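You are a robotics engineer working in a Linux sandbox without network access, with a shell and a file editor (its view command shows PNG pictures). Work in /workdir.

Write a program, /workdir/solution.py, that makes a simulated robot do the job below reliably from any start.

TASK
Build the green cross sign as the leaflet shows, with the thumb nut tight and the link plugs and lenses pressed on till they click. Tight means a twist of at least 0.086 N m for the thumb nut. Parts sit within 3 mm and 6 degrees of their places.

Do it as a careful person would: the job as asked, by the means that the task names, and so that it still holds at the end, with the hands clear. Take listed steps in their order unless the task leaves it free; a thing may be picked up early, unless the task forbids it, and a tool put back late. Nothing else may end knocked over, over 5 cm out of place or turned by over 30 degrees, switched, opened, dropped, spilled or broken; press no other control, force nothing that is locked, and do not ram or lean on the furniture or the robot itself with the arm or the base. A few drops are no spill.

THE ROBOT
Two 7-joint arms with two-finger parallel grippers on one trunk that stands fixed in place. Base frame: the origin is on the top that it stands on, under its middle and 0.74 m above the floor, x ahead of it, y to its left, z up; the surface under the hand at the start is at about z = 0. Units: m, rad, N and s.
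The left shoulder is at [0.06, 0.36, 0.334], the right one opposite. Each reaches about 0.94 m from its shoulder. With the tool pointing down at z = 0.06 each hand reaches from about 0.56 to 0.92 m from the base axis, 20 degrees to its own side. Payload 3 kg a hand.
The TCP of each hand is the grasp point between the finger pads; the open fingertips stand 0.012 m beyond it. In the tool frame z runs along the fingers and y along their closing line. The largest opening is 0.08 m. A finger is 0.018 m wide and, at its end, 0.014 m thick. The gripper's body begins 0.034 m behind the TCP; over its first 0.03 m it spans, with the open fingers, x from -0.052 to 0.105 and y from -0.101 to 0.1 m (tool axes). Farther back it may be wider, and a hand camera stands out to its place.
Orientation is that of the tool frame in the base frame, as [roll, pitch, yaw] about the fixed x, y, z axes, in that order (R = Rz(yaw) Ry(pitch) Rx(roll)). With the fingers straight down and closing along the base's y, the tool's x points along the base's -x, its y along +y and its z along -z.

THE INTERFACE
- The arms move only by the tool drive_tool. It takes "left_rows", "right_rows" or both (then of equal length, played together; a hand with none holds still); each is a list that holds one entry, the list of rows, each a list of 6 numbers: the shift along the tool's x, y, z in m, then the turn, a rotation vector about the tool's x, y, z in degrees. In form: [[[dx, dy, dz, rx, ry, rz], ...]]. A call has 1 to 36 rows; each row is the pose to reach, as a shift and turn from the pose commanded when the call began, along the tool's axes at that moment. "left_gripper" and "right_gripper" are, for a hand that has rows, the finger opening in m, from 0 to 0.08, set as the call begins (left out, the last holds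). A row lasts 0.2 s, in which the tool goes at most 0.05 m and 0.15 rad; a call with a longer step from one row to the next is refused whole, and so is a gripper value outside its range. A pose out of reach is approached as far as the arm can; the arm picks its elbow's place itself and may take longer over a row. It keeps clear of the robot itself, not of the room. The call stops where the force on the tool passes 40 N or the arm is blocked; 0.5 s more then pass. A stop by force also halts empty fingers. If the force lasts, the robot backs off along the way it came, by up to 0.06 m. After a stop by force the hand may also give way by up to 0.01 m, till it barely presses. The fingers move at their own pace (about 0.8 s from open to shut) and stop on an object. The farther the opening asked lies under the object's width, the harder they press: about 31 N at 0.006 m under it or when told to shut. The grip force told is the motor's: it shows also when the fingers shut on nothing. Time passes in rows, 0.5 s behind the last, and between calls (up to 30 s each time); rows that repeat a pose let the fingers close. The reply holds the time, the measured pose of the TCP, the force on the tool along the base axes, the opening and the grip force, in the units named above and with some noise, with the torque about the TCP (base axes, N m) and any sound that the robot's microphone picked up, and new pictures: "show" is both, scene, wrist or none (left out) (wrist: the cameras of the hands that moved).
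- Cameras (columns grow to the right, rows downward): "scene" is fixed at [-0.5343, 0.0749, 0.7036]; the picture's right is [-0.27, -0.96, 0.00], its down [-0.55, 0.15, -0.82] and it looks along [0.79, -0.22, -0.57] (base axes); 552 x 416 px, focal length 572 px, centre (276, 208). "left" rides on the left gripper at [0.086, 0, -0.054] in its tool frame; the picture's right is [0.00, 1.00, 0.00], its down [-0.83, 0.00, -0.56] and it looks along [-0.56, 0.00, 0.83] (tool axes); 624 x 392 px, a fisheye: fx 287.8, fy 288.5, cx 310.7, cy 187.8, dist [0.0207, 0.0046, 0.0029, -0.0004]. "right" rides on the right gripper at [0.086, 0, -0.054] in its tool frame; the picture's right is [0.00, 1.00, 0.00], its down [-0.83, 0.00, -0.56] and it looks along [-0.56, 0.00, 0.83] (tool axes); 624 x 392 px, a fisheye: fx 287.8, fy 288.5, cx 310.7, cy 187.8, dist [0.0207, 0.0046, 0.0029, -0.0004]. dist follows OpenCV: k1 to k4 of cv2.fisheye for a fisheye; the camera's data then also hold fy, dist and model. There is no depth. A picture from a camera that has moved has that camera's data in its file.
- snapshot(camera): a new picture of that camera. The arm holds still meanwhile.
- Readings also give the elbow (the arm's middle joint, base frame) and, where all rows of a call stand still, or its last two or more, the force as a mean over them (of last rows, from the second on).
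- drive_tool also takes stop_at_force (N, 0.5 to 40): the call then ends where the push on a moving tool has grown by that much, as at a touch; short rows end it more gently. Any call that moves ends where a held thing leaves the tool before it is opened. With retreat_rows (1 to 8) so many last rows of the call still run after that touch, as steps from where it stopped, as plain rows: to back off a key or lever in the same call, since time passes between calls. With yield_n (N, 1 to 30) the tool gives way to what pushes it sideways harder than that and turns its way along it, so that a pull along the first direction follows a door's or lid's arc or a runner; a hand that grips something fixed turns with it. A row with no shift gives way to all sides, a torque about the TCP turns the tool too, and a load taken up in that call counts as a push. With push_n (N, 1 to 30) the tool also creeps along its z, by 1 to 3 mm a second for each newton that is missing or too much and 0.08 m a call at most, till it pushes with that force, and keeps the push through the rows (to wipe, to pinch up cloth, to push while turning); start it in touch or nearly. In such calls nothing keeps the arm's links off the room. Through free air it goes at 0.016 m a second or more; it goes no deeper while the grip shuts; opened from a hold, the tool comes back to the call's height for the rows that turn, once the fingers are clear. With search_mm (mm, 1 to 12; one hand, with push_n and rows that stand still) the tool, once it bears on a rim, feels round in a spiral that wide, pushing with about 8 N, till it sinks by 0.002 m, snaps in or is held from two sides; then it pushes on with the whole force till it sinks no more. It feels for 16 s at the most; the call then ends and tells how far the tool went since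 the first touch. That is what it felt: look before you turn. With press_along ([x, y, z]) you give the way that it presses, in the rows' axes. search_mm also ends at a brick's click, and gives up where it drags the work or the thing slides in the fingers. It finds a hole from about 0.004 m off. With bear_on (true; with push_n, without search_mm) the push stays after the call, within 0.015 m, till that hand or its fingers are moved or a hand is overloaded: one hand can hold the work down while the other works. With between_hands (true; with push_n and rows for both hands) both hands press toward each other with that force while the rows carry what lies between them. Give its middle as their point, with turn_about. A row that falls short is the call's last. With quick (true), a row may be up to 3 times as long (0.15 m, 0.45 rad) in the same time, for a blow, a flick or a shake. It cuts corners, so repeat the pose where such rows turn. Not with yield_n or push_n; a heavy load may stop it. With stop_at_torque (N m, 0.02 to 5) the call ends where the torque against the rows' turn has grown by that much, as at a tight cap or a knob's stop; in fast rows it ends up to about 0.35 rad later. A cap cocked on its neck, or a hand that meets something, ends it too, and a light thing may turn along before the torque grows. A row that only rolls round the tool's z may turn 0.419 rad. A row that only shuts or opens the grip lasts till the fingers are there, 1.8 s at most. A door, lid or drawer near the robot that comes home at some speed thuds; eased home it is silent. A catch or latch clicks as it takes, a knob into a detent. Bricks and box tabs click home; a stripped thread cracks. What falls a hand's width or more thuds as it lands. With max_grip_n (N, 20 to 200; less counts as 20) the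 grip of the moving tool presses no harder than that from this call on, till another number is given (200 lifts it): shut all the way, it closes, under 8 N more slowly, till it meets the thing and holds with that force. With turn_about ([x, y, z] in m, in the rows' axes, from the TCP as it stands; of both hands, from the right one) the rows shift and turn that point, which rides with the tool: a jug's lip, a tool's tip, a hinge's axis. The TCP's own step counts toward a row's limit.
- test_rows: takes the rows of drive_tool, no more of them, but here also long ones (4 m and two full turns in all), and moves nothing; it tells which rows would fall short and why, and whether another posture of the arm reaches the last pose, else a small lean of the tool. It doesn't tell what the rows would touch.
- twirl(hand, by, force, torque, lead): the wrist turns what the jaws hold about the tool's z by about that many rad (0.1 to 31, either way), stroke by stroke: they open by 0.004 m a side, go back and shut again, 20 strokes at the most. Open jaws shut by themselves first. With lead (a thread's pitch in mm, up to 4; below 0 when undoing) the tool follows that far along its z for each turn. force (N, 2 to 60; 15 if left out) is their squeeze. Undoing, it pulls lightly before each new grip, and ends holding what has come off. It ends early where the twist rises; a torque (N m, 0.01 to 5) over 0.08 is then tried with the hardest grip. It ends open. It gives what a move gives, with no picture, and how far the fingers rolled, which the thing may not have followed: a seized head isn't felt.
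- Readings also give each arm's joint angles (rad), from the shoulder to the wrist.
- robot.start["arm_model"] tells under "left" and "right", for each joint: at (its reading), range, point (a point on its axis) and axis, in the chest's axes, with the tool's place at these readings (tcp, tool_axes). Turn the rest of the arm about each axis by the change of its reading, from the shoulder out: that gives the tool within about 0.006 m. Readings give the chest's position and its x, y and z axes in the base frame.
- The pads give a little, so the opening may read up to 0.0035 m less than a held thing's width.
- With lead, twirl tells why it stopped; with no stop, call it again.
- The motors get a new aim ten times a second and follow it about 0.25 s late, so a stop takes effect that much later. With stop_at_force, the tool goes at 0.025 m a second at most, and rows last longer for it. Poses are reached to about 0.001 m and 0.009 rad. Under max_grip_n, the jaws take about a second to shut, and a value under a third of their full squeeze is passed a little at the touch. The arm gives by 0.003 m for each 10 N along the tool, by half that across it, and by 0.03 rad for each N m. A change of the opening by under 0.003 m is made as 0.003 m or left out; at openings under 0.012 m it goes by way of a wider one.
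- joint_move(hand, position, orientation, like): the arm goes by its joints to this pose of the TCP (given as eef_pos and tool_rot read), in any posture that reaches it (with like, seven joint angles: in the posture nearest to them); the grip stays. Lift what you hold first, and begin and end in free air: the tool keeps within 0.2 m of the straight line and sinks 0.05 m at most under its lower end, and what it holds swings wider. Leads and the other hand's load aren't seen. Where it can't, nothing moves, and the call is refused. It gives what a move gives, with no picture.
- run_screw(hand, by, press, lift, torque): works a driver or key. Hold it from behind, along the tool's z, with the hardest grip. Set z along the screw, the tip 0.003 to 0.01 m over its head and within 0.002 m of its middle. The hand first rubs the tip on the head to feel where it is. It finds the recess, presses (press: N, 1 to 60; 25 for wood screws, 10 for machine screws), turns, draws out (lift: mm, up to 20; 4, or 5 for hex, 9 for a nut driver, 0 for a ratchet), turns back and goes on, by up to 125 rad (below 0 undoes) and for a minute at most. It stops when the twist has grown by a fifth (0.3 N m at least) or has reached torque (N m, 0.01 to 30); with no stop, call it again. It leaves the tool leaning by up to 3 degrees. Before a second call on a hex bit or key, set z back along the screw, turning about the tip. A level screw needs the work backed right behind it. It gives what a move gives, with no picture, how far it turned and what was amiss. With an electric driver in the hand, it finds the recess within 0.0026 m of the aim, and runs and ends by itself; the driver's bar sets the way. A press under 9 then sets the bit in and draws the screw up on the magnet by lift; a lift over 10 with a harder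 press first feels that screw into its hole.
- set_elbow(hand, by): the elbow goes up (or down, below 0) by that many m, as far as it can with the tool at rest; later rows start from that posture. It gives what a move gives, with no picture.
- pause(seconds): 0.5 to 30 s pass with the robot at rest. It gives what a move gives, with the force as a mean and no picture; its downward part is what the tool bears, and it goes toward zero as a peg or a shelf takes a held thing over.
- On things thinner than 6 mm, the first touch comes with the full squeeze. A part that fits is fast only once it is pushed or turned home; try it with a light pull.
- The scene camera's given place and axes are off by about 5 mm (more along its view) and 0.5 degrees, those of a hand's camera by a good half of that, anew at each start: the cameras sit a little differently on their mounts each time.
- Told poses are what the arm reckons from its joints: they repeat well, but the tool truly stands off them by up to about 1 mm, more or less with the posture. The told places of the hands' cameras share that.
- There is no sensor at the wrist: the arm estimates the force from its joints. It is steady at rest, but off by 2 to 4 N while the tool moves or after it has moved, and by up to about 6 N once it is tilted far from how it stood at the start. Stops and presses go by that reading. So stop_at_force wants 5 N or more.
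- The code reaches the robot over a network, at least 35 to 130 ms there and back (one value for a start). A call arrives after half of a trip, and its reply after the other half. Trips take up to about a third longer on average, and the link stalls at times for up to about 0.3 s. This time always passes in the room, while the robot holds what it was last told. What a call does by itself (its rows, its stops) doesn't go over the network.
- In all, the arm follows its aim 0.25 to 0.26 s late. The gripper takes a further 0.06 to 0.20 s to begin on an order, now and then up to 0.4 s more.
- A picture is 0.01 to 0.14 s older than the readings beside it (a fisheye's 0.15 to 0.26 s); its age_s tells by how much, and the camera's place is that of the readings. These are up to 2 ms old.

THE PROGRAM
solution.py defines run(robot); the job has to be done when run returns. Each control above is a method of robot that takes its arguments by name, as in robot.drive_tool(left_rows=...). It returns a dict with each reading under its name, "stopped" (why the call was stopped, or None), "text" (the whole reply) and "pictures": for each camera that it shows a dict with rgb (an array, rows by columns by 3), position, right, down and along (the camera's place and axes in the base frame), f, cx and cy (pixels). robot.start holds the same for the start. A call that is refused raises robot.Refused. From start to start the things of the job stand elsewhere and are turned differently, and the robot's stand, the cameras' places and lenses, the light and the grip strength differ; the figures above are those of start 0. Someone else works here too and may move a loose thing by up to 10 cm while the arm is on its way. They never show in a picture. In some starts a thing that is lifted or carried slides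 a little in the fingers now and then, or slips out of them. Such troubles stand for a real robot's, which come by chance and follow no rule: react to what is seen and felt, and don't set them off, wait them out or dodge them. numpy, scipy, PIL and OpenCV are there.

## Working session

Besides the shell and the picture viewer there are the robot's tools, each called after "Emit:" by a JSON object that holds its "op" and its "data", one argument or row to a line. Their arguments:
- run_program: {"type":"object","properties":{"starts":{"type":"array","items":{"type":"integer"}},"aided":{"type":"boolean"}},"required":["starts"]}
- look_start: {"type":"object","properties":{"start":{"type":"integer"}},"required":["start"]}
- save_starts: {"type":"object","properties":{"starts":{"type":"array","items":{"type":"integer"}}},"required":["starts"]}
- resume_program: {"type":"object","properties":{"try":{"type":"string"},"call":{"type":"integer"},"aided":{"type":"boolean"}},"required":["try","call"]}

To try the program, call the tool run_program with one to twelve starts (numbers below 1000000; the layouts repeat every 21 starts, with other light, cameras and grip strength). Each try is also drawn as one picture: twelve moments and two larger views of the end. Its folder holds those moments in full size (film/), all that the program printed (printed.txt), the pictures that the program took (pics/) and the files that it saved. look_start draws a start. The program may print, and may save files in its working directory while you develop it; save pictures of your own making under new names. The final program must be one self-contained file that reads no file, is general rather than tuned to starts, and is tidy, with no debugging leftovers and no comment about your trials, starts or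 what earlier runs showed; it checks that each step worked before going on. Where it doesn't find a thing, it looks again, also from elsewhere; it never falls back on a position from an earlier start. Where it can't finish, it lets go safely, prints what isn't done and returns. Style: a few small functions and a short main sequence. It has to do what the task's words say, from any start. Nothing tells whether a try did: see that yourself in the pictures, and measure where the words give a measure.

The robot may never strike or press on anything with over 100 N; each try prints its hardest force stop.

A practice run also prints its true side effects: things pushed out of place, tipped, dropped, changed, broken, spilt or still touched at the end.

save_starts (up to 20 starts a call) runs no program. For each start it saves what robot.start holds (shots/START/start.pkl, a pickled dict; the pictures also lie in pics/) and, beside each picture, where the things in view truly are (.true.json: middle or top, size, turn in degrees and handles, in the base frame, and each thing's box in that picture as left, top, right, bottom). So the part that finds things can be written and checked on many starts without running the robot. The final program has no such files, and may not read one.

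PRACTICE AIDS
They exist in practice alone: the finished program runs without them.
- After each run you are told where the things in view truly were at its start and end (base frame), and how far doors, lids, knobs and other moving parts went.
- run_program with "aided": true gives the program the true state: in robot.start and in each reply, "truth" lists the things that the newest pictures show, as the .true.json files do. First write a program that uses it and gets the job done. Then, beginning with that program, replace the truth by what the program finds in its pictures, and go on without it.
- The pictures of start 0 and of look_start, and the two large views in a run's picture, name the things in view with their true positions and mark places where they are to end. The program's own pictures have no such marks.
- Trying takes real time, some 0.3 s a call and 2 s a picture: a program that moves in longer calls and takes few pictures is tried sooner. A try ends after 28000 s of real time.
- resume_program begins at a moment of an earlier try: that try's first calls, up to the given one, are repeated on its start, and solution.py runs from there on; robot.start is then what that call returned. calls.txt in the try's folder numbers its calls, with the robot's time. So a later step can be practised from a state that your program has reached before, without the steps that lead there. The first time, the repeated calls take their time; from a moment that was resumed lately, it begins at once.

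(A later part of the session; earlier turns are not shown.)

```bash
cd /workdir && cat src/f_cell.py src/g_plan.py
```

```text
# ---------------------------------------------------------------- moving without touching anything

PARKING = {"left": shift(0.45, 0.37, 0.58) @ DOWN, "right": shift(0.36, -0.63, 0.55) @ turn("z", -0.7) @ DOWN}
FENCE_BEHIND, FENCE_LEFT = -0.125, 0.535


class Cell:
    """Both arms, and all that is known of the things round them. The robot bars arms and palms from round its feet."""

    def __init__(self, robot):
        self.robot = robot
        self.arms = self.left, self.right = Arm(robot, "left"), Arm(robot, "right")
        self.bench = Bench()
        self.trunk = np.vstack([MAST + [0, 0, 0, 3 * MM], *[arm.shapes[0] for arm in self.arms]])
        self.barred = np.vstack([rod((*arm.points[0, :2], 0.05), (*arm.points[0, :2], 0.13), 0.102) for arm in self.arms])
        self.failures, self.dice = [], np.random.default_rng(0)
        self.rests = {arm: arm.solve(PARKING[arm.side], arm.seeds(PARKING[arm.side])[22:23])[0][0] for arm in self.arms}

    def other(self, arm):
        return self.right if arm is self.left else self.left

    def hiding_balls(self, arm):
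        """The parts of the robot that may be in the way of this arm's camera."""
        own, other = [one.balls(one.posture, hand_balls(one.width)) for one in (arm, self.other(arm))]
        return np.vstack([MAST, *[link[0] for link in own[:4] + own[7:] + other]])

    def slack(self, arm, postures, hand=None, other_posture=None, hand_margin=None):
        """For each posture and each sort of obstacle, how much more room the arm has than it needs."""
        links, other = arm.balls(postures, hand), self.other(arm)
        others = other.balls(other.posture) if other_posture is None else other.balls(other_posture, PALM)
        shoulder, limb, wrist, lower, moving = [np.concatenate(links[a:b], 1) for a, b in ((1, 3), (3, 7), (5, 7), (5, 8), (3, 8))]
        standing = np.vstack([self.trunk, *[link[0] for link in others]])
        folded = norm(lower[:, :, None, :3] - shoulder[:, None, :, :3]) - lower[:, :, None, 3] - shoulder[:, None, :, 3]
        gaps = [gap_to_balls(links[7], standing) - 2 * MM, gap_to_balls(links[7][:, :len(PALM)], self.barred),
                gap_to_balls(limb, np.vstack([standing, self.barred])) - 9 * MM,
                gap_to_balls(wrist, np.concatenate(others[1:3], 1)[0]) - 26 * MM, folded.min(2) - 5 * MM,
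                self.bench.gaps(limb) - 15 * MM, 0.4 * (2.8 + 0.2 * (postures[:, 4:5] + 1.45) ** 2 - postures[:, 3:4]),
                moving[..., 0] - moving[..., 3] - FENCE_BEHIND, FENCE_LEFT - moving[..., 1] - moving[..., 3]]
        if hand_margin is not None:
            gaps.append(self.bench.gaps(links[7]) - hand_margin)
        return np.transpose([gap.min(1) for gap in gaps])

    def posture_for(self, arm, poses, hand=None, other_posture=None, hand_margin=None):
        """The best posture at the first of the poses from which the arm can follow all of them, and its cost."""
        postures, chain, costs = arm.seeds(poses[-1]), [], 0
        if not 0.19 < norm((poses[-1] @ shift(z=-0.207))[:3, 3] - arm.points[0]) < 0.8:
            return None, np.inf
        for pose in poses[::-1]:
            postures, reached = arm.solve(pose, postures)
            to_limit = np.minimum(postures - arm.limits[:, 0], arm.limits[:, 1] - postures).min(1)
            agility = np.linalg.svd(arm.jacobian(postures)[1], compute_uv=False)[:, -1]
            strain = np.clip([(0.25 - to_limit) / 0.1, (0.09 - agility) / 0.02], 0, None).sum(0)
            keep = reached & (agility > 0.03) & (to_limit > (0.115 if pose is poses[0] else 0.06))
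            strain += 0.5 * abs(postures[:, 2]) + 0.2 * abs(postures[:, 4])
            costs = np.maximum(costs, strain + 0.3 * bool(arm.part) * norm((postures - arm.posture)[:, 2:5]))[keep]
            chain, postures = [link[keep] for link in chain + [postures]], postures[keep]
            if not keep.any():
                return None, np.inf
        best, distinct = (None, np.inf), np.unique((postures / 0.4).round(), axis=0, return_index=True)[1]
        for i in sorted(distinct, key=costs.__getitem__)[:8]:
            if costs[i] < best[1] - 0.3:
                slack = self.slack(arm, np.array([link[i] for link in chain]), hand, other_posture, hand_margin).min()
                if slack > 0 and (cost := costs[i] + max(0, 1.5 - slack / 0.01)) < best[1]:
                    best = postures[i], cost
        return best

    def waypoints(self, arm, ends, count):
        """Postures above, round and between the two ends."""
        dice, places = self.dice, arm.jacobian(ends)[0][:, :3, 3]
        shares = dice.dirichlet([0.4, 0.4], count)
        poses = arm.jacobian(shares @ ends + dice.normal(0, 0.3, (count, 7)) * dice.random((count, 1)) ** 2)[0]
        poses[:, :3, 3] = shares @ places + dice.uniform((-1, -1, 0), (1, 1, 2), (count, 3)) * dice.uniform(0.01, 0.18, (count, 1))
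        postures, reached = arm.solve(poses, shares @ ends + dice.normal(0, 0.15, (count, 7)))
        return postures[reached].clip(*(arm.limits + [0.12, -0.12]).T)

    def route(self, arm, goal, count, longest_leg):
        """The postures by way of which the arm gets to the goal through free air, or none.

        Next to an end that has less room than it should, the way may be as tight as that end.
        """
        ends = np.array([arm.posture, goal])
        at_ends = self.slack(arm, ends, hand_margin=0.025) - 3 * MM

        def free(postures):
            needed = (at_ends + 0.015 * cdist(postures, ends)[..., None]).min(1).clip(None, 3 * MM)
            return (self.slack(arm, postures, hand_margin=0.025) > needed).all(1)

        nodes = np.vstack([ends, *[batch[free(batch)] for batch in np.array_split(self.waypoints(arm, ends, count), 8)]])
        heights = arm.jacobian(nodes)[0][:, 2:3, 3] * bool(arm.part)
        spans, checked = cdist(nodes, nodes), set()
        lengths = (spans + 0.8 + 10 * heights) * (spans < longest_leg)
        while len(checked) < count:
            before, path = dijkstra(lengths, indices=0, return_predecessors=True)[1], [1]
            if before[1] < 0:
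                break
            while path[0]:
                path.insert(0, before[path[0]])
            unchecked = [leg for leg in zip(path, path[1:]) if leg not in checked]
            if not unchecked:
                return list(nodes[path])
            for a, b in unchecked:
                checked.add((a, b))
                between = np.linspace(nodes[a], nodes[b], int(norm(nodes[a] - nodes[b]) / 0.05) + 3)
                if not (free(between[1::5]).all() and free(between).all()):
                    lengths[a, b] = lengths[b, a] = 0
        return []

    def travel(self, arm, pose, posture=None):
        """Takes the hand to the pose through free air."""
        if posture is None:
            posture = self.posture_for(arm, [pose], hand_margin=0.02)[0]
        for effort in ((100, 99), (250, 2.2), (600, 1.4)) * (posture is not None):
            stops = self.route(arm, posture, *effort)
            if stops and all(map(arm.swing, stops, stops[1:])) or near(arm.pose, pose, 6 * MM, 3 * DEG):
                return
        raise Setback(f"the {arm.side} arm finds no free way to {pose[:3, 3].round(2)}")

    def parked(self, arm):
        return near(arm.aim, PARKING[arm.side], 0.02, 0.02)

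    def park(self, arm):
        if not self.parked(arm):
            self.travel(arm, PARKING[arm.side], self.rests[arm])


# ---------------------------------------------------------------- choosing how a part gets to its seat

@dataclass
class Reach:
    """The way of an arm to a tool pose: by its joints to the first pose of the path, then along the path."""
    arm: Arm
    path: list
    posture: np.ndarray
    opening: float
    cost: float
    part: Part = None
    lenience: float = 0.0


def cheapest(options, good_enough=1.0):
    """The cheapest of the options that exist. The search is the sooner content, the more of them it has seen."""
    best = None
    for count, option in enumerate(filter(None, options)):
        best = option if best is None or option.cost < best.cost else best
        if best.cost < good_enough + 0.5 * count:
            break
    return best


def followed_by(way, next_step, extra=0.0):
    """The way with the cost of the next step added, or None unless both exist."""
    onward = way and next_step()
    return onward and replace(way, cost=way.cost + onward.cost / 2 + extra)


def pinched(kind, grip):
    """The grip once the fingers have pushed the part to their middle, and its width between them."""
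    body = apply(grip, kind.body)
    between = body[(abs(body[:, 0]) < 0.0095) & (body[:, 2] < 0.013), 1]
    low, high = (between.min(), between.max()) if len(between) else (0, 0)
    return shift(y=-(low + high) / 2) @ grip, high - low


def manners(tilts, rolls=(0,), skews=(0,), ends=(0,), sweeps=(0,)):
    """Manners to grasp with their costs, the plainest first.

    The hand leans about its closing line (tilt) or across it (roll) or is skewed, all in degrees; it goes a share of
    the way to an end of the part; or it stands aside, so that one finger sweeps the part in.
    """
    return sorted((abs(tilt) / 20 + abs(roll) / 6 + abs(skew) / 8 + 0.6 * bool(end) + 3 * abs(sweep) + risk,
                   tilt, roll, skew, end, sweep, spare)
                  for tilt, roll, skew, end, sweep in itertools.product(tilts, rolls, skews, ends, sweeps)
                  for spare, risk in ((14 * MM, 0), (5 * MM, 1))[bool(sweep):])


TO_FIT = manners((0, -20))
TO_TIP = manners((42, 50, 57, -26, -40), ends=(0, 0.4, -0.4, 1, -1))
TO_FREE = manners((0, 20, -20, -26, 32, 42, 50, 55), (0, 14, -14, 25, -25), (0, 11, -11, 22, -22),
                  (0, 0.4, -0.4, 1, -1), (0, 0.5, -0.5, 1, -1))


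def grasps(kind, pose, choice):
    """Ways to take a part from above in the manners of that choice: cost, tool pose and opening."""
    standing_nut = kind is NUT and abs(pose[2, 2]) > 0.8
    ways = [way for way in CUBE_TURNS if (pose @ way)[2, 2] > 0.57]
    ways = [ways[0] @ way for way in quarter_turns(24)] if standing_nut else ways
    for (cost, tilt, roll, skew, end, sweep, spare), way in itertools.product(choice, ways):
        length, width, height = kind.size if standing_nut else abs(way[:3, :3].T) @ kind.size
        in_notch = kind is SQUARE_LENS and way[2, 2] < 0 and abs(end) < 1
        if width > 0.072 or in_notch or roll and height < 0.02 or skew and standing_nut:
            continue
        hand, along = turn("yxz", np.array([tilt, roll, skew]) * DEG) @ DOWN, end * max(length / 2 - 0.01, 5 * MM)
        tips = apply(hand, solid((18, width / MM, 0), (0, 0, 12)))[:, 2].reshape(2, 2).min(0)
        on_rim = kind is SQUARE_LENS or kind is LONG_LENS and way[2, 1]
        depth = (8 if tilt > 50 and height < 0.02 else 11 if roll or on_rim else 18) * MM
        z = max(1.5 * MM - height / 2 - tips.min(), height / 2 - depth - tips.max())
        if height / 2 - z - tips.max() > 4 * MM and abs(along) + width / 2 * abs(np.sin(skew * DEG)) < length / 2 + 4 * MM:
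            grip, width = pinched(kind, inv(way @ shift(along - 4 * MM * hand[0, 2], -4 * MM * hand[1, 2], z) @ hand))
            opening = min(width + spare, 0.08)
            aside = sweep * (0.08 - opening) / 2
            yield cost, pose @ inv(grip) @ shift(y=aside), opening + 2 * abs(aside)


class Planner:
    """Plans for one part. A grip is the pose of the part in the frame of the tool that holds it."""

    def __init__(self, cell, part, lenience=0.0):
        self.cell, self.bench, self.part, self.kind = cell, cell.bench, part, part.kind
        self.lenience, self.known = lenience, {}

    def recall(self, work, *facts):
        key = (work.__name__, *[(np.round(f, 4) + 0).tobytes() if isinstance(f, np.ndarray) else f for f in facts])
            self.known[key] = work(*facts)

    def approach(self, tool, opening, place):
        """The hand's path to a tool pose at which the part lies at that place and how tight it is, or None."""
        hand, own = hand_balls(opening), [] if self.kind is NUT else Part(self.kind, place).boxes
        leaning = tool[2, 2] > -0.9
        raised = shift(z=0.006 if leaning else 0.015 + abs(place[2, :3]) @ self.kind.size) @ tool
        path = [raised @ shift(z=-0.055 if leaning else -0.03), raised, tool]
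        closing = np.vstack([hand_balls(width) for width in np.linspace(opening, pinched(self.kind, inv(tool) @ place)[1], 3)])
        needed = np.where(is_palm := np.arange(len(hand)) < len(PALM), 3 * MM, 0.7 * MM) - self.lenience
        for poses in [tool], [path[0], *line(tool, raised, 0.01)]:
            swept = moved(np.array(poses), hand)
            to_trunk = np.minimum(gap_to_balls(swept, self.cell.trunk), gap_to_balls(swept, self.cell.barred) + ~is_palm)
            if (to_trunk < needed).any():
                return None
            gaps = np.min([to_trunk, self.bench.gaps(swept, self.part), *[gap_to_box(swept, box) for box in own]], 0)
            if (gaps < needed).any():
                return None
        if self.bench.gaps(moved(tool, closing), self.part).min() > -self.lenience:
            beside_fingers = self.bench.gaps(moved(shift(z=4 * MM) @ tool, hand[len(PALM):]), self.part).min()
            return path, max(0, 2 - gaps[:, :len(PALM)].min() / 0.008, 2.5 - beside_fingers / 0.002)

    def reach(self, arm, tool, opening, place):
        """The way of this arm to such a tool pose, or None."""
        path, tight = self.recall(self.approach, tool, opening, place) or (None, 0)
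        if path:
            posture, cost = self.cell.posture_for(arm, path[::2], hand_balls(opening), self.cell.rests[self.cell.other(arm)])
            cost += tight + 4 * sum(other is arm and near(tool, failed, 0.012, 12 * DEG) for other, failed in self.cell.failures)
            return None if posture is None else Reach(arm, path, posture, opening, cost, self.part, self.lenience)

    def fitting(self, arm, grip, lean=8 * DEG):
        """The way to a free seat with the part held like this, or None."""
        if -grip[2, 2] < np.cos(lean) or norm(inv(grip)[:2, 3]) > 0.012:
            return None
        places = [seat @ same for seat in self.bench.free_seats(self.part) for same in quarter_turns(min(self.kind.symmetry, 4))]
        opening = pinched(self.kind, grip)[1] + 6 * MM
        return cheapest(self.recall(self.reach, arm, place @ inv(grip), opening, place) for place in places)

    def passes(self, giver, grip):
        """Ways of both arms to hand over a part that is not held from its top, so that the other hand can fit it."""
        taker = self.cell.other(giver)
        if grip[2, 2] < -0.5 or abs(grip[1, 0]) < 0.9:
            return
        giving = hand_balls(min(pinched(self.kind, grip)[1] + 8 * MM, 0.08))
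        for tool in [tool for cost, tool, _ in grasps(self.kind, np.eye(4), TO_FIT) if cost == 0 and abs(tool[1, 1]) > 0.9]:
            opening, beside = self.kind.size[1] + 0.012, grip @ tool
            if gap_to_balls(moved(beside, hand_balls(opening)), giving).min() < 4 * MM - self.lenience \
                    or not (onward := self.recall(self.fitting, taker, inv(tool))):
                continue
            for pose in self.meetings(giver, beside):
                posture, cost = self.cell.posture_for(giver, [pose, pose @ shift(z=-0.06)], giving, self.cell.rests[taker])
                path = [pose @ beside @ shift(z=-0.05), pose @ beside]
                if posture is None or self.bench.gaps(moved(np.array([pose, *path]), giving)).min() < 0.03:
                    continue
                other, more = self.cell.posture_for(taker, path, hand_balls(opening), posture)
                if other is not None:
                    yield Pass(Reach(giver, [pose], posture, 0, cost), Reach(taker, path, other, opening, more),
                               cost + more + onward.cost)

    def meetings(self, giver, beside):
        """Poses of the giving hand at which both hands point down toward each other, each from its own side."""
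        across, up = unit(np.array([0, 0, 1]) - beside[:3, 2]), -unit(np.array([0.001, 0, 1]) + beside[:3, 2])
        for pitch, place in itertools.product((0, 10, -10), ((0.355, -0.06, 0.11), (0.3, -0.05, 0.18))):
            frame, pose = turn("x", pitch * DEG), shift(*place)
            way = frame[:3, 1] * (1 if giver is self.cell.right else -1)
            pose[:3, :3] = Rotation.align_vectors([way, frame[:3, 2]], [across, up])[0].as_matrix()
            yield pose

    @cached_property
    def stages(self):
        """Roomy places on the corners of the board and round it, where the part can be put down, with their costs."""
        spots = [(0.088, 0.088, 6 * MM)] + [(0.215, side, -6 * MM) for side in (0, -0.08, 0.08)]
        stages = [self.bench.base @ quarter @ shift(*spot) for spot in spots for quarter in quarter_turns()]
        balls = np.array([[*stage[:3, 3], norm(self.kind.size) / 2] for stage in stages])
        room = np.min([gap_to_box(balls, box) for box in self.bench.boxes(self.part)[1:]], 0)
        costs = np.maximum(0, 2.5 - room / 0.01) + (balls[:, 2] < 6 * MM)
        return [(stages[i], costs[i]) for i in np.argsort(costs)[:6] if room[i] > 3 * MM]

    def finishing(self, arm, grip):
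        return self.recall(self.fitting, arm, grip) or cheapest(self.passes(arm, grip), 2)

    def lyings(self, grip, flips):
        """How the part can be set on the ground from this grip so that it needs that many more flips, with the costs.

        It may be let go leaning a little, and then rocks flat.
        """
        faces = {tuple(way[2, :3]): way for way in CUBE_TURNS if flips_left(self.kind, way) == flips}
        for lean, way in itertools.product((0, 7, -7, 14, -14), faces.values()):
            turned = way @ inv(grip) @ turn("y", lean * DEG) @ grip
            lying = resting(self.kind, shift(*-turned[:3, 3]) @ turned)
            tool, needs_lean = lying @ inv(grip), -0.9 < (way @ inv(grip))[2, 2]
            palm = moved(tool, PALM)
            if (palm[:, 2] - palm[:, 3]).min() > -8 * MM and (needs_lean or not lean) and tool[2, 2] <= (way @ inv(grip))[2, 2] + 1e-6:
                yield lying, abs(lean) / 7

    def laying(self, arm, grip, flips):
        """The way to put the part down so that it needs that many more flips and can be taken on, or None."""
        def options():
            for (lying, cost), eighth, (stage, tight) in itertools.product(self.lyings(grip, flips), quarter_turns(8), self.stages):
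                opening = min(pinched(self.kind, grip)[1] + 0.01 + 0.03 * abs((lying @ inv(grip))[2, 1]), 0.08)
                place = stage @ eighth @ lying
                yield followed_by(self.recall(self.reach, arm, place @ inv(grip), opening, place),
                                  lambda: self.recall(self.taking, self.bench.settled(self.kind, place)), cost + tight)

        return cheapest(options(), 4 + 3 * flips)

    def picking(self, place, choice, then, *aims):
        """The way to take the part from that place such that the next step is possible, or None."""
        return cheapest((followed_by(self.recall(self.reach, arm, tool, opening, place),
                                     lambda: self.recall(then, arm, pinched(self.kind, inv(tool) @ place)[0], *aims), cost)
                         for cost, tool, opening in grasps(self.kind, place, choice) for arm in self.cell.arms),
                        2 if choice is TO_FIT else 5)

    def taking(self, place):
        """The way to take the part from that place to fit it, or else to tip it over, or None."""
        flips = flips_left(self.kind, place)
        return self.picking(place, TO_FIT, self.finishing) or flips and self.picking(place, TO_TIP, self.laying, flips - 1)

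    def freeing(self, place):
        """The way to take the part from that place to where there is more room, or None."""
        return self.picking(place, TO_FREE, self.laying, flips_left(self.kind, place))


@dataclass
class Pass:
    giver: Reach
    taker: Reach
    cost: float
```

```bash
cd /workdir && cat src/h_skills.py src/dev.py
```

```text
# ---------------------------------------------------------------- looking about

OUTLOOKS = {"left": [(0.5, 0.2, -30), (0.25, 0.13, -75)],
            "right": [(0.66, -0.3, 0), (0.42, -0.52, -15), (0.28, -0.56, -130), (0.2, -0.06, 110), (0.42, -0.15, 35)]}


def look(cell, arm):
    arm.drive([arm.aim])
    return View(arm, cell.robot.snapshot(camera=arm.side)["pictures"][arm.side], cell.hiding_balls(arm))


def look_from(cell, arm, poses):
    """The views from those of the poses that the hand gets to."""
    cell.park(cell.other(arm))
    for pose in poses:
        with suppress(Setback):
            cell.travel(arm, pose)
            yield look(cell, arm)


def overview(cell, height=0.33, swivel=0):
    for arm in cell.arms:
        yield from look_from(cell, arm, [shift(x, y, height) @ turn("yz", [15 * DEG, (heading + swivel) * DEG]) @ DOWN
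                                         for x, y, heading in OUTLOOKS[arm.side]])


def circle(cell, place):
    """Views of a place from up to four sides."""
    views = {}
    for height, arm in itertools.product((0.17, 0.3), sorted(cell.arms, key=cell.parked)):
        for eighth in 0, 2, 4, 6, 1, 3, 5, 7:
            pose = shift(*place[:2], height) @ turn("z", eighth * np.pi / 4) @ shift(-0.25 * height) @ DOWN
            untaken = all((eighth + side) % 8 not in views for side in (-1, 0, 1))
            if untaken and cell.posture_for(arm, [pose], None, cell.rests[cell.other(arm)], 0.025)[0] is not None:
                views.update(zip([eighth], look_from(cell, arm, [pose])))
        if len(views) > 2:
            break
    return list(views.values())


def survey(cell):
    """Finds the base and what stands round it, how the cameras sit on the hands, and the loose parts."""
    bench = cell.bench
    for arm in cell.arms:
        arm.move(shift(z=max(0, 0.36 - arm.pose[2, 3])) @ arm.pose)
    views = list(overview(cell))
    bench.find_fixtures(views)
    above = shift(*bench.base[:2, 3], 0.15)
    for arm, headings in (cell.right, (120, -50)), (cell.left, (-150, 20)):
        views += look_from(cell, arm, [above @ turn("z", heading * DEG) @ shift(0.025) @ DOWN for heading in headings])
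    bench.base = calibrate(cell.arms, views, bench.base)
    bench.find_fixtures(views)
    for view in views:
        bench.notice(view)


def track_down(cell, kind, views, centre, half):
    """Looks closely at the traces that the views show of a part which may lie any way up, till it is found."""
    bench, found, close_by = cell.bench, [], half < 0.3
    for place in bench.traces(views, kind, centre, half) + [centre] * close_by if views else []:
        if close_views := views if close_by and norm((place - centre)[:2]) < 0.06 else circle(cell, place):
            found.append(bench.identify(close_views, kind, place))
            if found[-1].match > 0.62:
                break
    if found and (part := max(found, key=lambda part: part.match)).match > 0.42:
        note("found", kind.name, part.place, part.pose[2, :3], part.match, part.lead, part.tumbled)
        bench.parts.append(part)


def search(cell, kind, attempt):
    """Looks from more and more places till as many parts of this kind are known as are still wanted."""
    busy, views = [arm for arm in cell.arms if not cell.parked(arm)], []
    sights = itertools.chain(*[look_from(cell, arm, [shift(z=0.25 - arm.aim[2, 3]) @ arm.aim]) for arm in busy],
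                             overview(cell, (0.25, 0.33)[attempt % 2], (0, 30, -30)[attempt % 3]))
    while len(cell.bench.loose(kind)) < cell.bench.wanted(kind):
        if not (view := next(sights, None)):
            return track_down(cell, kind, views, cell.bench.base[:3, 3], 0.42)
        cell.bench.notice(view)
        views.append(view)


# ---------------------------------------------------------------- handling

@contextmanager
def visit(cell, way):
    """Brings the hand to the start of its way, and back there once the work is done or has failed."""
    arm = way.arm
    cell.failures.append((arm, way.path[-1]))
    if arm.part is None:
        arm.set_fingers(way.opening)
    cell.travel(arm, start := way.path[0], way.posture)
    try:
        yield
        cell.failures.pop()
    finally:
        if not near(arm.aim, start, 5 * MM, 3 * DEG):
            if arm.part is None and arm.width < way.opening - 2 * MM:
                arm.set_fingers(way.opening)
            for raised in way.path[1:-1]:
                arm.move(shift(z=max(0, raised[2, 3] - arm.aim[2, 3])) @ arm.aim, 0.015)
            arm.move(way.path[0], 0.015)


def lower(arm, pose, stride, force=7):
    """Goes gently toward the pose, and tells how far the hand stays short of it."""
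    poses = line(arm.aim, pose, stride)
    for first in range(0, len(poses), 36):
        if arm.drive(poses[first:first + 36], stop_at_force=force)["stopped"]:
            break
    return norm(arm.pose[:3, 3] - pose[:3, 3])


def descend(cell, way, part, place, grip):
    """Aims the way anew, at the part at this place in this grip, and goes down it; tells how far the hand stays short."""
    aimed = Planner(cell, part, way.lenience + MM).reach(way.arm, place @ inv(grip), way.opening, place)
    if not aimed:
        raise Setback(f"there is less room round the {part.kind.name} than it seemed")
    way.path = aimed.path
    if lower(way.arm, way.path[1], 5 * MM) > 3 * MM:
        raise Setback(f"something is in the way of the {way.arm.side} hand")
    return lower(way.arm, way.path[2], 2 * MM if way.arm.part else 4 * MM)


def find_again(cell, arm, part):
    """The part as a new picture shows it."""
    expected, part.seen_from = part.pose, AFAR
    cell.bench.notice(look(cell, arm))
    for seen in cell.bench.loose(part.kind):
        if seen.lies_at(expected):
            seen.pose = seen.turned_like(expected)
            note("seen", part.kind.name, step_between(expected, seen.pose), seen.match, seen.lead)
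            return seen
    raise Setback(f"the {part.kind.name} does not lie as it seemed to")


def shut_on(arm, part):
    grip, width = pinched(part.kind, inv(arm.pose) @ part.pose)
    arm.set_fingers(0)
    if not part.kind.size[abs(grip[1, :3]).argmax()] - 5 * MM < arm.width < width + 3 * MM:
        raise Mishap(f"the fingers did not shut on the {part.kind.name}", part.kind, part.place)
    arm.part, arm.grip = part, grip


def square_on(kind, grip):
    return kind is NUT or abs(grip[1, :3]).max() > 0.995


def likely_grips(kind, tool, grip):
    """The grip as it was, and as it may be once the part has slid or has been squared by the pads."""
    for start in [grip] + [pinched(kind, squared(grip, (0, 1, 0)))[0]] * (not square_on(kind, grip)):
        for aside, pitch, sag in itertools.product((0, -6, 6), (0, -12, 12), (0, 4, 8, -4)):
            yield shift((aside - sag * tool[2, 0]) * MM, 0, -sag * tool[2, 2] * MM) @ turn("y", pitch * DEG) @ start


def seen_grip(view, part, tool, grip):
    """How the part sits in the hand by the picture, and how well the picture bears that out."""
    kind, best = part.kind, (-np.inf, 0, grip)
    for start in likely_grips(kind, tool, grip):
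        spread = (0.6, 0.3, 0.8, 0.1, 2, 0.1) if square_on(kind, start) else (2, 1, 2, 4, 4, 6)
        for end, lead in zip(quarter_turns(2 if kind is LONG_LENS else 1), (0, part.lead + 5)):
            pose = fit([view], kind, tool @ start @ end, spread, axes=tool[:3, :3], reaches=(16, 8, 4, 2))
            (match, votes, _), before = agreement(view, kind, pose), tool @ grip @ end
            surprise = norm(np.r_[(pose - before)[:3, 3] / [MM, MM, 3 * MM], step_between(before, pose)[3:] / (2 * DEG)])
            seen = inv(tool) @ pose
            seen[1, 3] = start[1, 3]
            best = max(best, (votes - lead - surprise * (1 + 0.025 * abs(votes)), match, seen), key=lambda verdict: verdict[0])
        if best[1] > 0.5 and near(best[2], grip, 1.5 * MM, 3 * DEG):
            break
    return best[2], best[1]


def check_grip(cell, arm):
    view, before = look(cell, arm), arm.grip
    arm.grip, match = seen_grip(view, arm.part, arm.pose, arm.grip)
    note("grip", arm.part.kind.name, step_between(np.eye(4), arm.grip @ inv(before)), (match, 0))


def let_go(cell, arm, opening):
    arm.part.pose, arm.part.seen_from = arm.pose @ arm.grip, AFAR
    cell.bench.parts.append(arm.part)
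    arm.part = None
    arm.set_fingers(opening)


def pick_up(cell, way, part):
    arm, grip = way.arm, inv(way.path[-1]) @ part.pose
    cell.park(cell.other(arm))
    with visit(cell, way):
        part = find_again(cell, arm, part)
        short = descend(cell, way, part, part.pose, grip)
        cell.bench.parts.remove(part)
        if short > 2 * MM:
            raise Mishap(f"the fingers met something on their way to the {part.kind.name}", part.kind, part.place)
        shut_on(arm, part)
        look(cell, arm)
    check_grip(cell, arm)


def put_down(cell, way):
    arm, part, place = way.arm, way.arm.part, way.path[-1] @ way.arm.grip
    cell.park(cell.other(arm))
    with visit(cell, way):
        check_grip(cell, arm)
        short = descend(cell, way, part, place, arm.grip)
        note("laid", short, flips_left(part.kind, place))
        let_go(cell, arm, way.opening)
        part.pose, part.tumbled = cell.bench.settled(part.kind, place), flips_left(part.kind, place) > 0
    if part.misfits:
        cell.bench.parts.remove(part)
        raise Mishap(f"the {part.kind.name} did not sit in the hand as it seemed to", part.kind, part.place)


def hand_over(cell, passing):
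    giver, taker = passing.giver.arm, passing.taker.arm
    part, grip = giver.part, inv(passing.taker.path[-1]) @ passing.giver.path[0] @ giver.grip
    cell.park(taker)
    cell.travel(giver, passing.giver.path[0], passing.giver.posture)
    with visit(cell, passing.taker):
        check_grip(cell, giver)
        part.pose = fit([look(cell, taker)], part.kind, giver.pose @ giver.grip, (0.4,) * 6)
        note("passed", step_between(giver.pose @ giver.grip, part.pose))
        taker.move(part.pose @ inv(grip) @ shift(z=-0.025), 0.015)
        if lower(taker, part.pose @ inv(grip), 4 * MM) > 2 * MM:
            raise Setback("the hands met each other")
        shut_on(taker, part)
        giver.part = None
        giver.set_fingers(giver.width + 0.01)
        giver.move(giver.aim @ shift(z=-0.06), 0.015)


def tighten(arm):
    for _ in range(5):
        reply = arm.read(arm.robot.twirl(hand=arm.side, by=25, force=15, torque=0.13, lead=1))
        arm.aim = arm.pose
        if "twist" in str(reply["stopped"]):
            return True
    return False


def press(arm, force):
    lower(arm, shift(z=-0.028) @ arm.aim, 0.8 * MM, force)


def press_from_above(arm, kind, seat):
    """Presses on the part with the shut fingertips, here and there along it, till it clicks."""
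    above = shift(*seat[:3, 3] - arm.aim[:3, 3] + [0, 0, kind.size[2] / 2 + 0.022]) @ arm.aim
    arm.move(shift(z=above[2, 3] - arm.aim[2, 3]) @ arm.aim, 0.01)
    arm.set_fingers(0)
    for outward in 0.25, -0.25, 0, 0.35:
        arm.move(start := shift(*seat[:3, 0] * outward * kind.size[0]) @ above, 0.01)
        press(arm, 32)
        arm.move(start, 0.01)
        note("pressed", outward, arm.clicked)
        if arm.clicked:
            break


def sits_right(cell, view, part, seat):
    """Whether the picture shows the part in its seat, and the right way round."""
    kind, boxes = part.kind, cell.bench.boxes(part)
    poses = [fit([view], kind, seat @ end, (1, 1, 0.3, 0.3, 0.3, 2), boxes, reaches=(4, 2))
             for end in quarter_turns(2 if kind.symmetry == 1 else 1)]
    match, votes, _ = np.transpose([agreement(view, kind, pose, boxes) for pose in poses])
    note("seated", step_between(seat, poses[0]), (match[0], votes.argmax()))
    return votes.argmax() == 0 and match[0] > 0.3 and near(poses[0], seat, 3 * MM, 5 * DEG)


def insert(cell, way):
    arm, part, kind, place = way.arm, way.arm.part, way.arm.part.kind, way.path[-1] @ way.arm.grip
    seat = min(cell.bench.free_seats(part), key=lambda seat: norm((seat - place)[:3, 3]))

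    def height():
        return (arm.pose @ arm.grip)[2, 3] - seat[2, 3]

    cell.park(cell.other(arm))
    part.misfits += 1
    with visit(cell, way):
        check_grip(cell, arm)
        arm.clicked = False
        short = descend(cell, way, part, place, arm.grip)
        note("short", short)
        if short > 2.5 * MM:
            arm.drive([arm.aim] * 3, push_n=12, search_mm=1 + 2 * part.misfits)
            note("searched", step_between(way.path[-1], arm.pose))
        if height() > {NUT: 8, PLUG: 6}.get(kind, 4) * MM and not arm.clicked:
            raise Setback(f"the {kind.name} did not go into its seat")
        if kind in CLICKING:
            press(arm, 30)
        tight = kind is NUT and tighten(arm) and height() < 3 * MM
        note("home", step_between(place, arm.pose @ arm.grip))
        let_go(cell, arm, way.opening)
        if kind in CLICKING and not arm.clicked:
            press_from_above(arm, kind, seat)
        part.fitted = tight or arm.clicked
    if not (sits_right(cell, look(cell, arm), part, seat) and kind in (DRIVER, MODULE, PLUG) or part.fitted):
        cell.bench.parts.remove(part)
        raise Mishap(f"the {kind.name} does not sit right", kind, seat[:3, 3])
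    if kind is PLUG and not arm.clicked:
        print("A link plug is pressed home, but its click was not heard.")
    part.pose, part.fitted = seat, True


# ---------------------------------------------------------------- the job

def fetch(cell, kind, attempt):
    """Picks up a part of this kind, first one that lies on the sign; failing that, one that is in the way."""
    search(cell, kind, attempt)
    bench, lenience = cell.bench, min(attempt / 2, 2) * MM
    parts = sorted(bench.loose(kind), key=lambda part: -part.credit)[:bench.wanted(kind)]
    parts.sort(key=lambda part: norm(part.place - bench.base[:3, 3]) - part.match)
    on_board = [part for part in parts if bench.floor(part.place[None])[0]]
    neighbours = [other for other in bench.parts if not other.fitted and other.kind is not kind
                  and any(gap_to_box(np.r_[part.place, kind.size[0] / 2][None], other.boxes[0]) < 0.02 * attempt for part in parts)]
    steps = [*itertools.product((on_board, parts), (Planner.taking, Planner.freeing)), (neighbours * (attempt > 1), Planner.freeing)]
    for choice, step in steps:
        if way := cheapest((step(Planner(cell, part, lenience), part.pose) for part in choice), 3):
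            return pick_up(cell, way, way.part)
    bench.parts = [replace(part, seen_from=AFAR) for part in bench.parts if part not in parts]
    raise Setback(f"no {kind.name} is within reach")


def lay_aside(cell, arm):
    for lenience, flips in sorted(itertools.product(range(4), range(3)), key=sum):
        if way := Planner(cell, arm.part, lenience * MM).laying(arm, arm.grip, flips):
            return put_down(cell, way)
    raise Setback(f"there is no place for the {arm.part.kind.name}")


def carry_on(cell, arm, kind):
    """Takes the held part to its seat, or else to the other hand, or else to where it can be taken anew."""
    due = arm.part.kind is kind and arm.part.misfits < 2
    if way := due and Planner(cell, arm.part, MM).finishing(arm, arm.grip):
        (hand_over if isinstance(way, Pass) else insert)(cell, way)
    else:
        lay_aside(cell, arm)


def fit_one(cell, kind):
    wanted, attempts, setbacks, mishap = cell.bench.wanted(kind), itertools.count(), [], None
    for _ in range(40):
        try:
            if lost := mishap:
                mishap = None
                track_down(cell, lost.kind, circle(cell, lost.place), lost.place, 0.25)
            elif holding := [arm for arm in cell.arms if arm.part]:
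                carry_on(cell, holding[0], kind)
            else:
                fetch(cell, kind, next(attempts))
        except (Setback, cell.robot.Refused) as setback:
            note("SETBACK", setback)
            setbacks.append(setback)
            mishap = setback if isinstance(setback, Mishap) else None
        if cell.bench.wanted(kind) < wanted:
            return
        if len(setbacks) > 11:
            raise Setback(setbacks[-1])
    raise Setback(f"the {kind.name} could not be brought to its seat")


def withdraw(cell):
    """Puts down what the hands still hold and takes them clear."""
    for arm in sorted(cell.arms, key=lambda arm: not arm.part) * 2:
        with suppress(Setback, cell.robot.Refused):
            if arm.part:
                lay_aside(cell, arm)
            cell.park(arm)


def run(robot):
    cell = Cell(robot)
    try:
        survey(cell)
        for kind, count in KIT.items():
            for _ in range(count):
                fit_one(cell, kind)
    except Setback as setback:
        missing = ", ".join(f"{kind.name} ({count})" for kind in KIT if (count := cell.bench.wanted(kind)))
        print(f"Stopped because {setback}. Not fitted: {missing}.")
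    withdraw(cell)


import pickle, time, io, traceback
CELLS = []
_init = Cell.__init__
def _new(self, robot): _init(self, robot); CELLS.append(self)
Cell.__init__ = _new
def MINE():
    c = CELLS[-1]; b = c.bench; P = lambda p: p and {**vars(p), 'kind': p.kind.name}
    return dict(arms={a.side: (a.mount, P(a.part), a.grip) for a in c.arms}, base=b.base, leaflet=b.leaflet, block=b.block, rack=b.rack, parts=[P(p) for p in b.parts])
LOG = open('log.txt', 'w')
def log(*a):
    print(*[np.round(x, 4).tolist() if isinstance(x, (np.ndarray, float)) else x for x in a], file=LOG, flush=True)
class Spy:
    def __init__(s, robot): s.r = robot; s.n = 0; s.t = time.process_time(); s.start = robot.start; s.Refused = robot.Refused; s.last = dict(robot.start)
    def __getattr__(s, name):
        def f(**kw):
            s.n += 1; cpu = round(time.process_time() - s.t, 1)
            side = kw.get('hand') or kw.get('camera') or ('left' if 'left_rows' in kw else 'right')
            short = {k: (np.round(v[0][-1], 4).tolist() + [len(v[0])] if k.endswith('rows') else np.round(v, 3).tolist() if not isinstance(v, str) else v) for k, v in kw.items()}
            try: r = getattr(s.r, name)(**kw)
            except s.Refused as e:
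                log('#', s.n, name, short, 'REFUSED', e); raise
            s.last.update(r); s.t = time.process_time()
            extra = ' | '.join(l for l in r['text'].split('\n') if not l.startswith(('left_', 'right_', 'chest', 'clock', 'taken', 'left joints', 'right joints')))
            if 'clock' in r and side != 'scene': log('#', s.n, r['clock'], name, short, '->', r[side + '_eef_pos'], 'F', r[side + '_ft_force'], 'M', r[side + '_moment'], 'w', r[side + '_width'], r[side + '_grasp_force'], 'q', r[side + '_joint angles'], r['stopped'], extra, f'cpu{cpu}' * (cpu > 0))
            else: log('#', s.n, name, short, extra)
            for c, p in r.get('pictures', {}).items():
                with open(f'pics{s.n // 150:02d}.pkl', 'ab') as out: pickle.dump(dict(n=s.n, cam=c, tag=[f.name for f in traceback.extract_stack()[-7:-2]], pic={**p, 'rgb': cv2.imencode('.png', p['rgb'])[1]}, truth=r.get('truth'), mine=MINE(), state={k: v for k, v in s.last.items() if k not in ('pictures', 'text', 'truth')}), out)
            return r
        return f
def note(*a):
    def f(x):
        if isinstance(x, np.ndarray) and x.shape == (6,): return np.round(x / [MM, MM, MM, DEG, DEG, DEG], 1).tolist()
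        if isinstance(x, tuple): return [round(float(v), 2) for v in x]
        return x
    log('>>', *[f(x) for x in a])
_run = run
def run(robot):
    try: _run(Spy(robot))
    except Exception:
        log(traceback.format_exc()); raise
```

```bash
cd /workdir && ls; ls tries 2>/dev/null | tail -20; ls runs 2>/dev/null | tail; cat tmp/sm.py tmp/lg.py tmp/ed.py tmp/off.py
```

```text
log.txt
mk.sh
pics
runs
shots
solution.py
src
start0
tmp
022_start10
023_start10
023_start11
023_start12
023_start14
023_start4
023_start6
023_start8
023_start9
024_start10
import sys,re,numpy as np,glob
NM=(('driver block','dri'),('thumb nut','nut'),('light module','mod'),('link plug','plug'),('square lens','squ'),('long lens','lon'),('does not lie as it seemed to','differs'),('the ',''))
runs=[r.split('/')[1] for a in sys.argv[1:] for r in sorted(glob.glob(f'runs/{a}' if '_' in a else f'runs/{a}_*'))]
for f in runs:
    print('==',f[4:],end=': '); refs=0; kind=''; snaps=0
    for i,l in enumerate(open(f'runs/{f}/log.txt').read().split('\n'),1):
        if l.startswith('>>'):
            l=l[3:]
            for a,b in NM: l=l.replace(a,b)
            V=[np.array(eval(x)) for x in re.findall(r'\[[-\d., e]*,[-\d., e]*\]',l)]
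            s=re.sub(r'-?\b0\.0\b','0',l).replace(', ',' ')
            if l.startswith('seen'): kind=l.split()[1]
            elif l.startswith('SETBACK'): print(f'\n  {i}!!'+l[8:],end=' ')
            elif l.startswith('grip'):
                if np.linalg.norm(V[0][[0,2]])>2.2 or abs(V[0][3:]).max()>3 or V[1][0]<.4: print(f'{i}:{s}',end=' ')
            elif l.startswith('short'):
                if float(l.split()[1])>.0025 and kind!='nut': print(f'{i}:{kind} short{float(l.split()[1])*1e3:.0f}',end=' ')
            elif l.startswith(('searched','home','passed')):
                if np.linalg.norm(V[0][:2])>2.5 or abs(V[0][3:5]).max()>3 or l.startswith('home') and abs(V[0][2])>2: print(f'{i}:{kind} {s}',end=' ')
            elif l.startswith('seated'):
                if np.linalg.norm(V[0][:3])>2 or abs(V[0][3:]).max()>2.5 or V[1][0]<.5: print(f'{i}:{kind} {s}',end=' ')
            elif l.startswith('laid'): print('L' if float(l.split()[1])<.002 else f'{i}:{s}',end=' ')
            else: print(f'{i}:{s}',end=' ')
        elif 'REFUSED' in l: refs+=1
        elif l.startswith('Traceback'): print('\nCRASH',open(f'runs/{f}/log.txt').read()[-700:])
        else:
            if m:=re.search(r'heard: ([^|]*)',l):
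                if m[1].strip()=='snap': snaps+=1
                else: print(f'{i}<{m[1]}>',end=' ')
            if (m:=re.search(r'stopped[^:]*: ([^;|]*)',l)) and not re.search('changed by as much|it sank and|twist at',m[1]): print(f'{i}<{m[1][:60]}>',end=' ')
    print(f'| refs {refs} snaps {snaps}')
import sys,re
f,a,b=sys.argv[1],int(sys.argv[2]),int(sys.argv[3]); Q=len(sys.argv)>4
for l in open(f'runs/{f}/log.txt').read().split('\n')[a-1:b]:
    if 'snapshot' in l: print('  snap',l.split()[1]); continue
    if not Q: l=re.sub(r" q \[[^]]*\]",'',l); l=re.sub(r", 'like': \[[^]]*\]",'',l); l=re.sub(r", 'orientation': \[[^]]*\]",'',l)
    l=re.sub(r" M \[[^]]*\]",'',l); l=re.sub(r"\| stopped.*",'',l)
    for x,y in (("'",''),('drive_tool ',''),('_rows',''),('-0.0,','0,'),(' 0.0,',' 0,'),('[0.0,','[0,'),(' None',''),(', ',' '),('position: ',''),('hand: ',''),('; the commanded pose is now the measured one',''),('0 0 0 0 0 0','still')): l=l.replace(x,y)
    print(l[:330])
def ed(name,*pairs):
    p='/workdir/src/'+name; s=open(p).read()
    for a,b in zip(pairs[::2],pairs[1::2]):
        if isinstance(a,tuple):
            assert s.count(a[0])==1,(a[0],s.count(a[0])); i=s.index(a[0]); j=s.index(a[1],i+1) if a[1] else len(s); s=s[:i]+b+s[j:]
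        else:
            assert s.count(a)==1,(a,s.count(a)); s=s.replace(a,b)
    open(p,'w').write(s)
import sys,pickle,time,types,glob
sys.path.insert(0,'/workdir/tmp')
from cam import load,mont
for f in sorted(glob.glob('/workdir/src/[a-z]_*.py')): exec(compile(open(f).read(),f,'exec'))
def cell_for(s):
    class R: start=pickle.load(open(f'/workdir/shots/{s%21 if s%21<20 else 0}/start.pkl','rb')); Refused=KeyError
    return Cell(R)
def view_of(cell,d):
    for a in cell.arms: a.read(d['state'])
    a=cell.left if d['cam']=='left' else cell.right
    v=View(a,d['pic'],cell.hiding_balls(a)); v.raw=d['pic']['rgb']; v.d=d; return v
def draw(view,things,k=2,im=None):
    im=cv2.resize(np.ascontiguousarray(view.raw[...,::-1]),None,fx=k,fy=k,interpolation=cv2.INTER_CUBIC) if im is None else im
    for kind,pose in things:
        P,n,o,_=edges(view,kind,pose,2)
        if len(P):
            for p,e in zip(view.project(P),o): cv2.circle(im,tuple(np.round(((p+.5)*k-.5)*16).astype(int).tolist()),14,(255,255,0) if abs(e)<1.2 else (255,0,255),-1,cv2.LINE_AA,4)
    return im
def yaw(p): return round(float(np.degrees(np.arctan2(p[1,0],p[0,0]))),1)
def mm(v): return np.round(np.asarray(v)*1000,1).tolist()

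KINDS={k.name:k for k in KIT}
def pics(run):
    out=[d for f in sorted(glob.glob(f'/workdir/runs/{run}/pics*.pkl')) for d in load(f)]
    for d in out:
        if d['pic']['rgb'].ndim<3: d['pic']['rgb']=cv2.imdecode(d['pic']['rgb'],1)
    return out
def restore(cell,d):
    m=d['mine']; b=cell.bench; P=lambda p:p and Part(**{**{k:v for k,v in p.items() if k in Part.__dataclass_fields__},'kind':KINDS[p['kind']]})
    for a in cell.arms: a.mount,p,a.grip=m['arms'][a.side]; a.part=P(p)
    b.rack=m.get('rack'); b.base,b.leaflet,b.block,b.parts=m['base'],m['leaflet'],m['block'],[P(p) for p in m['parts']]
    if b.base is not None: b.list_fixtures()
    v=view_of(cell,d)
    for a in cell.arms: a.aim=a.pose
    return v
def bgr(d): return np.ascontiguousarray(d['pic']['rgb'][...,::-1])
def st(x): return np.round(x/[MM,MM,MM,DEG,DEG,DEG],1).tolist()
def true_part(t):
    k=KINDS[t['name']]; P=shift(*t['centre'])@turn('z',t['yaw']*DEG)
    if k is PLUG: P=P@turn('x',t['tilt']*DEG)@shift(z=.0045)
    p=Part(k,P); p.tilt=t['tilt']; p.foot=t['foot_top_z'][0]; return p
def true_parts(d): return [true_part(t) for t in d['truth'] or [] if t['name'] in KINDS]
def final(D):
    m=D[-1]['mine']
    for d in D:
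        e=d['mine']
        for k in 'base','leaflet','block','rack': e[k]=m.get(k)
        e['arms']={s:(m['arms'][s][0],*v[1:]) for s,v in e['arms'].items()}
    return D
def short(k): return {'driver block':'dri','thumb nut':'nut','light module':'mod','link plug':'plug','square lens':'squ','long lens':'lon'}[k.name]
```

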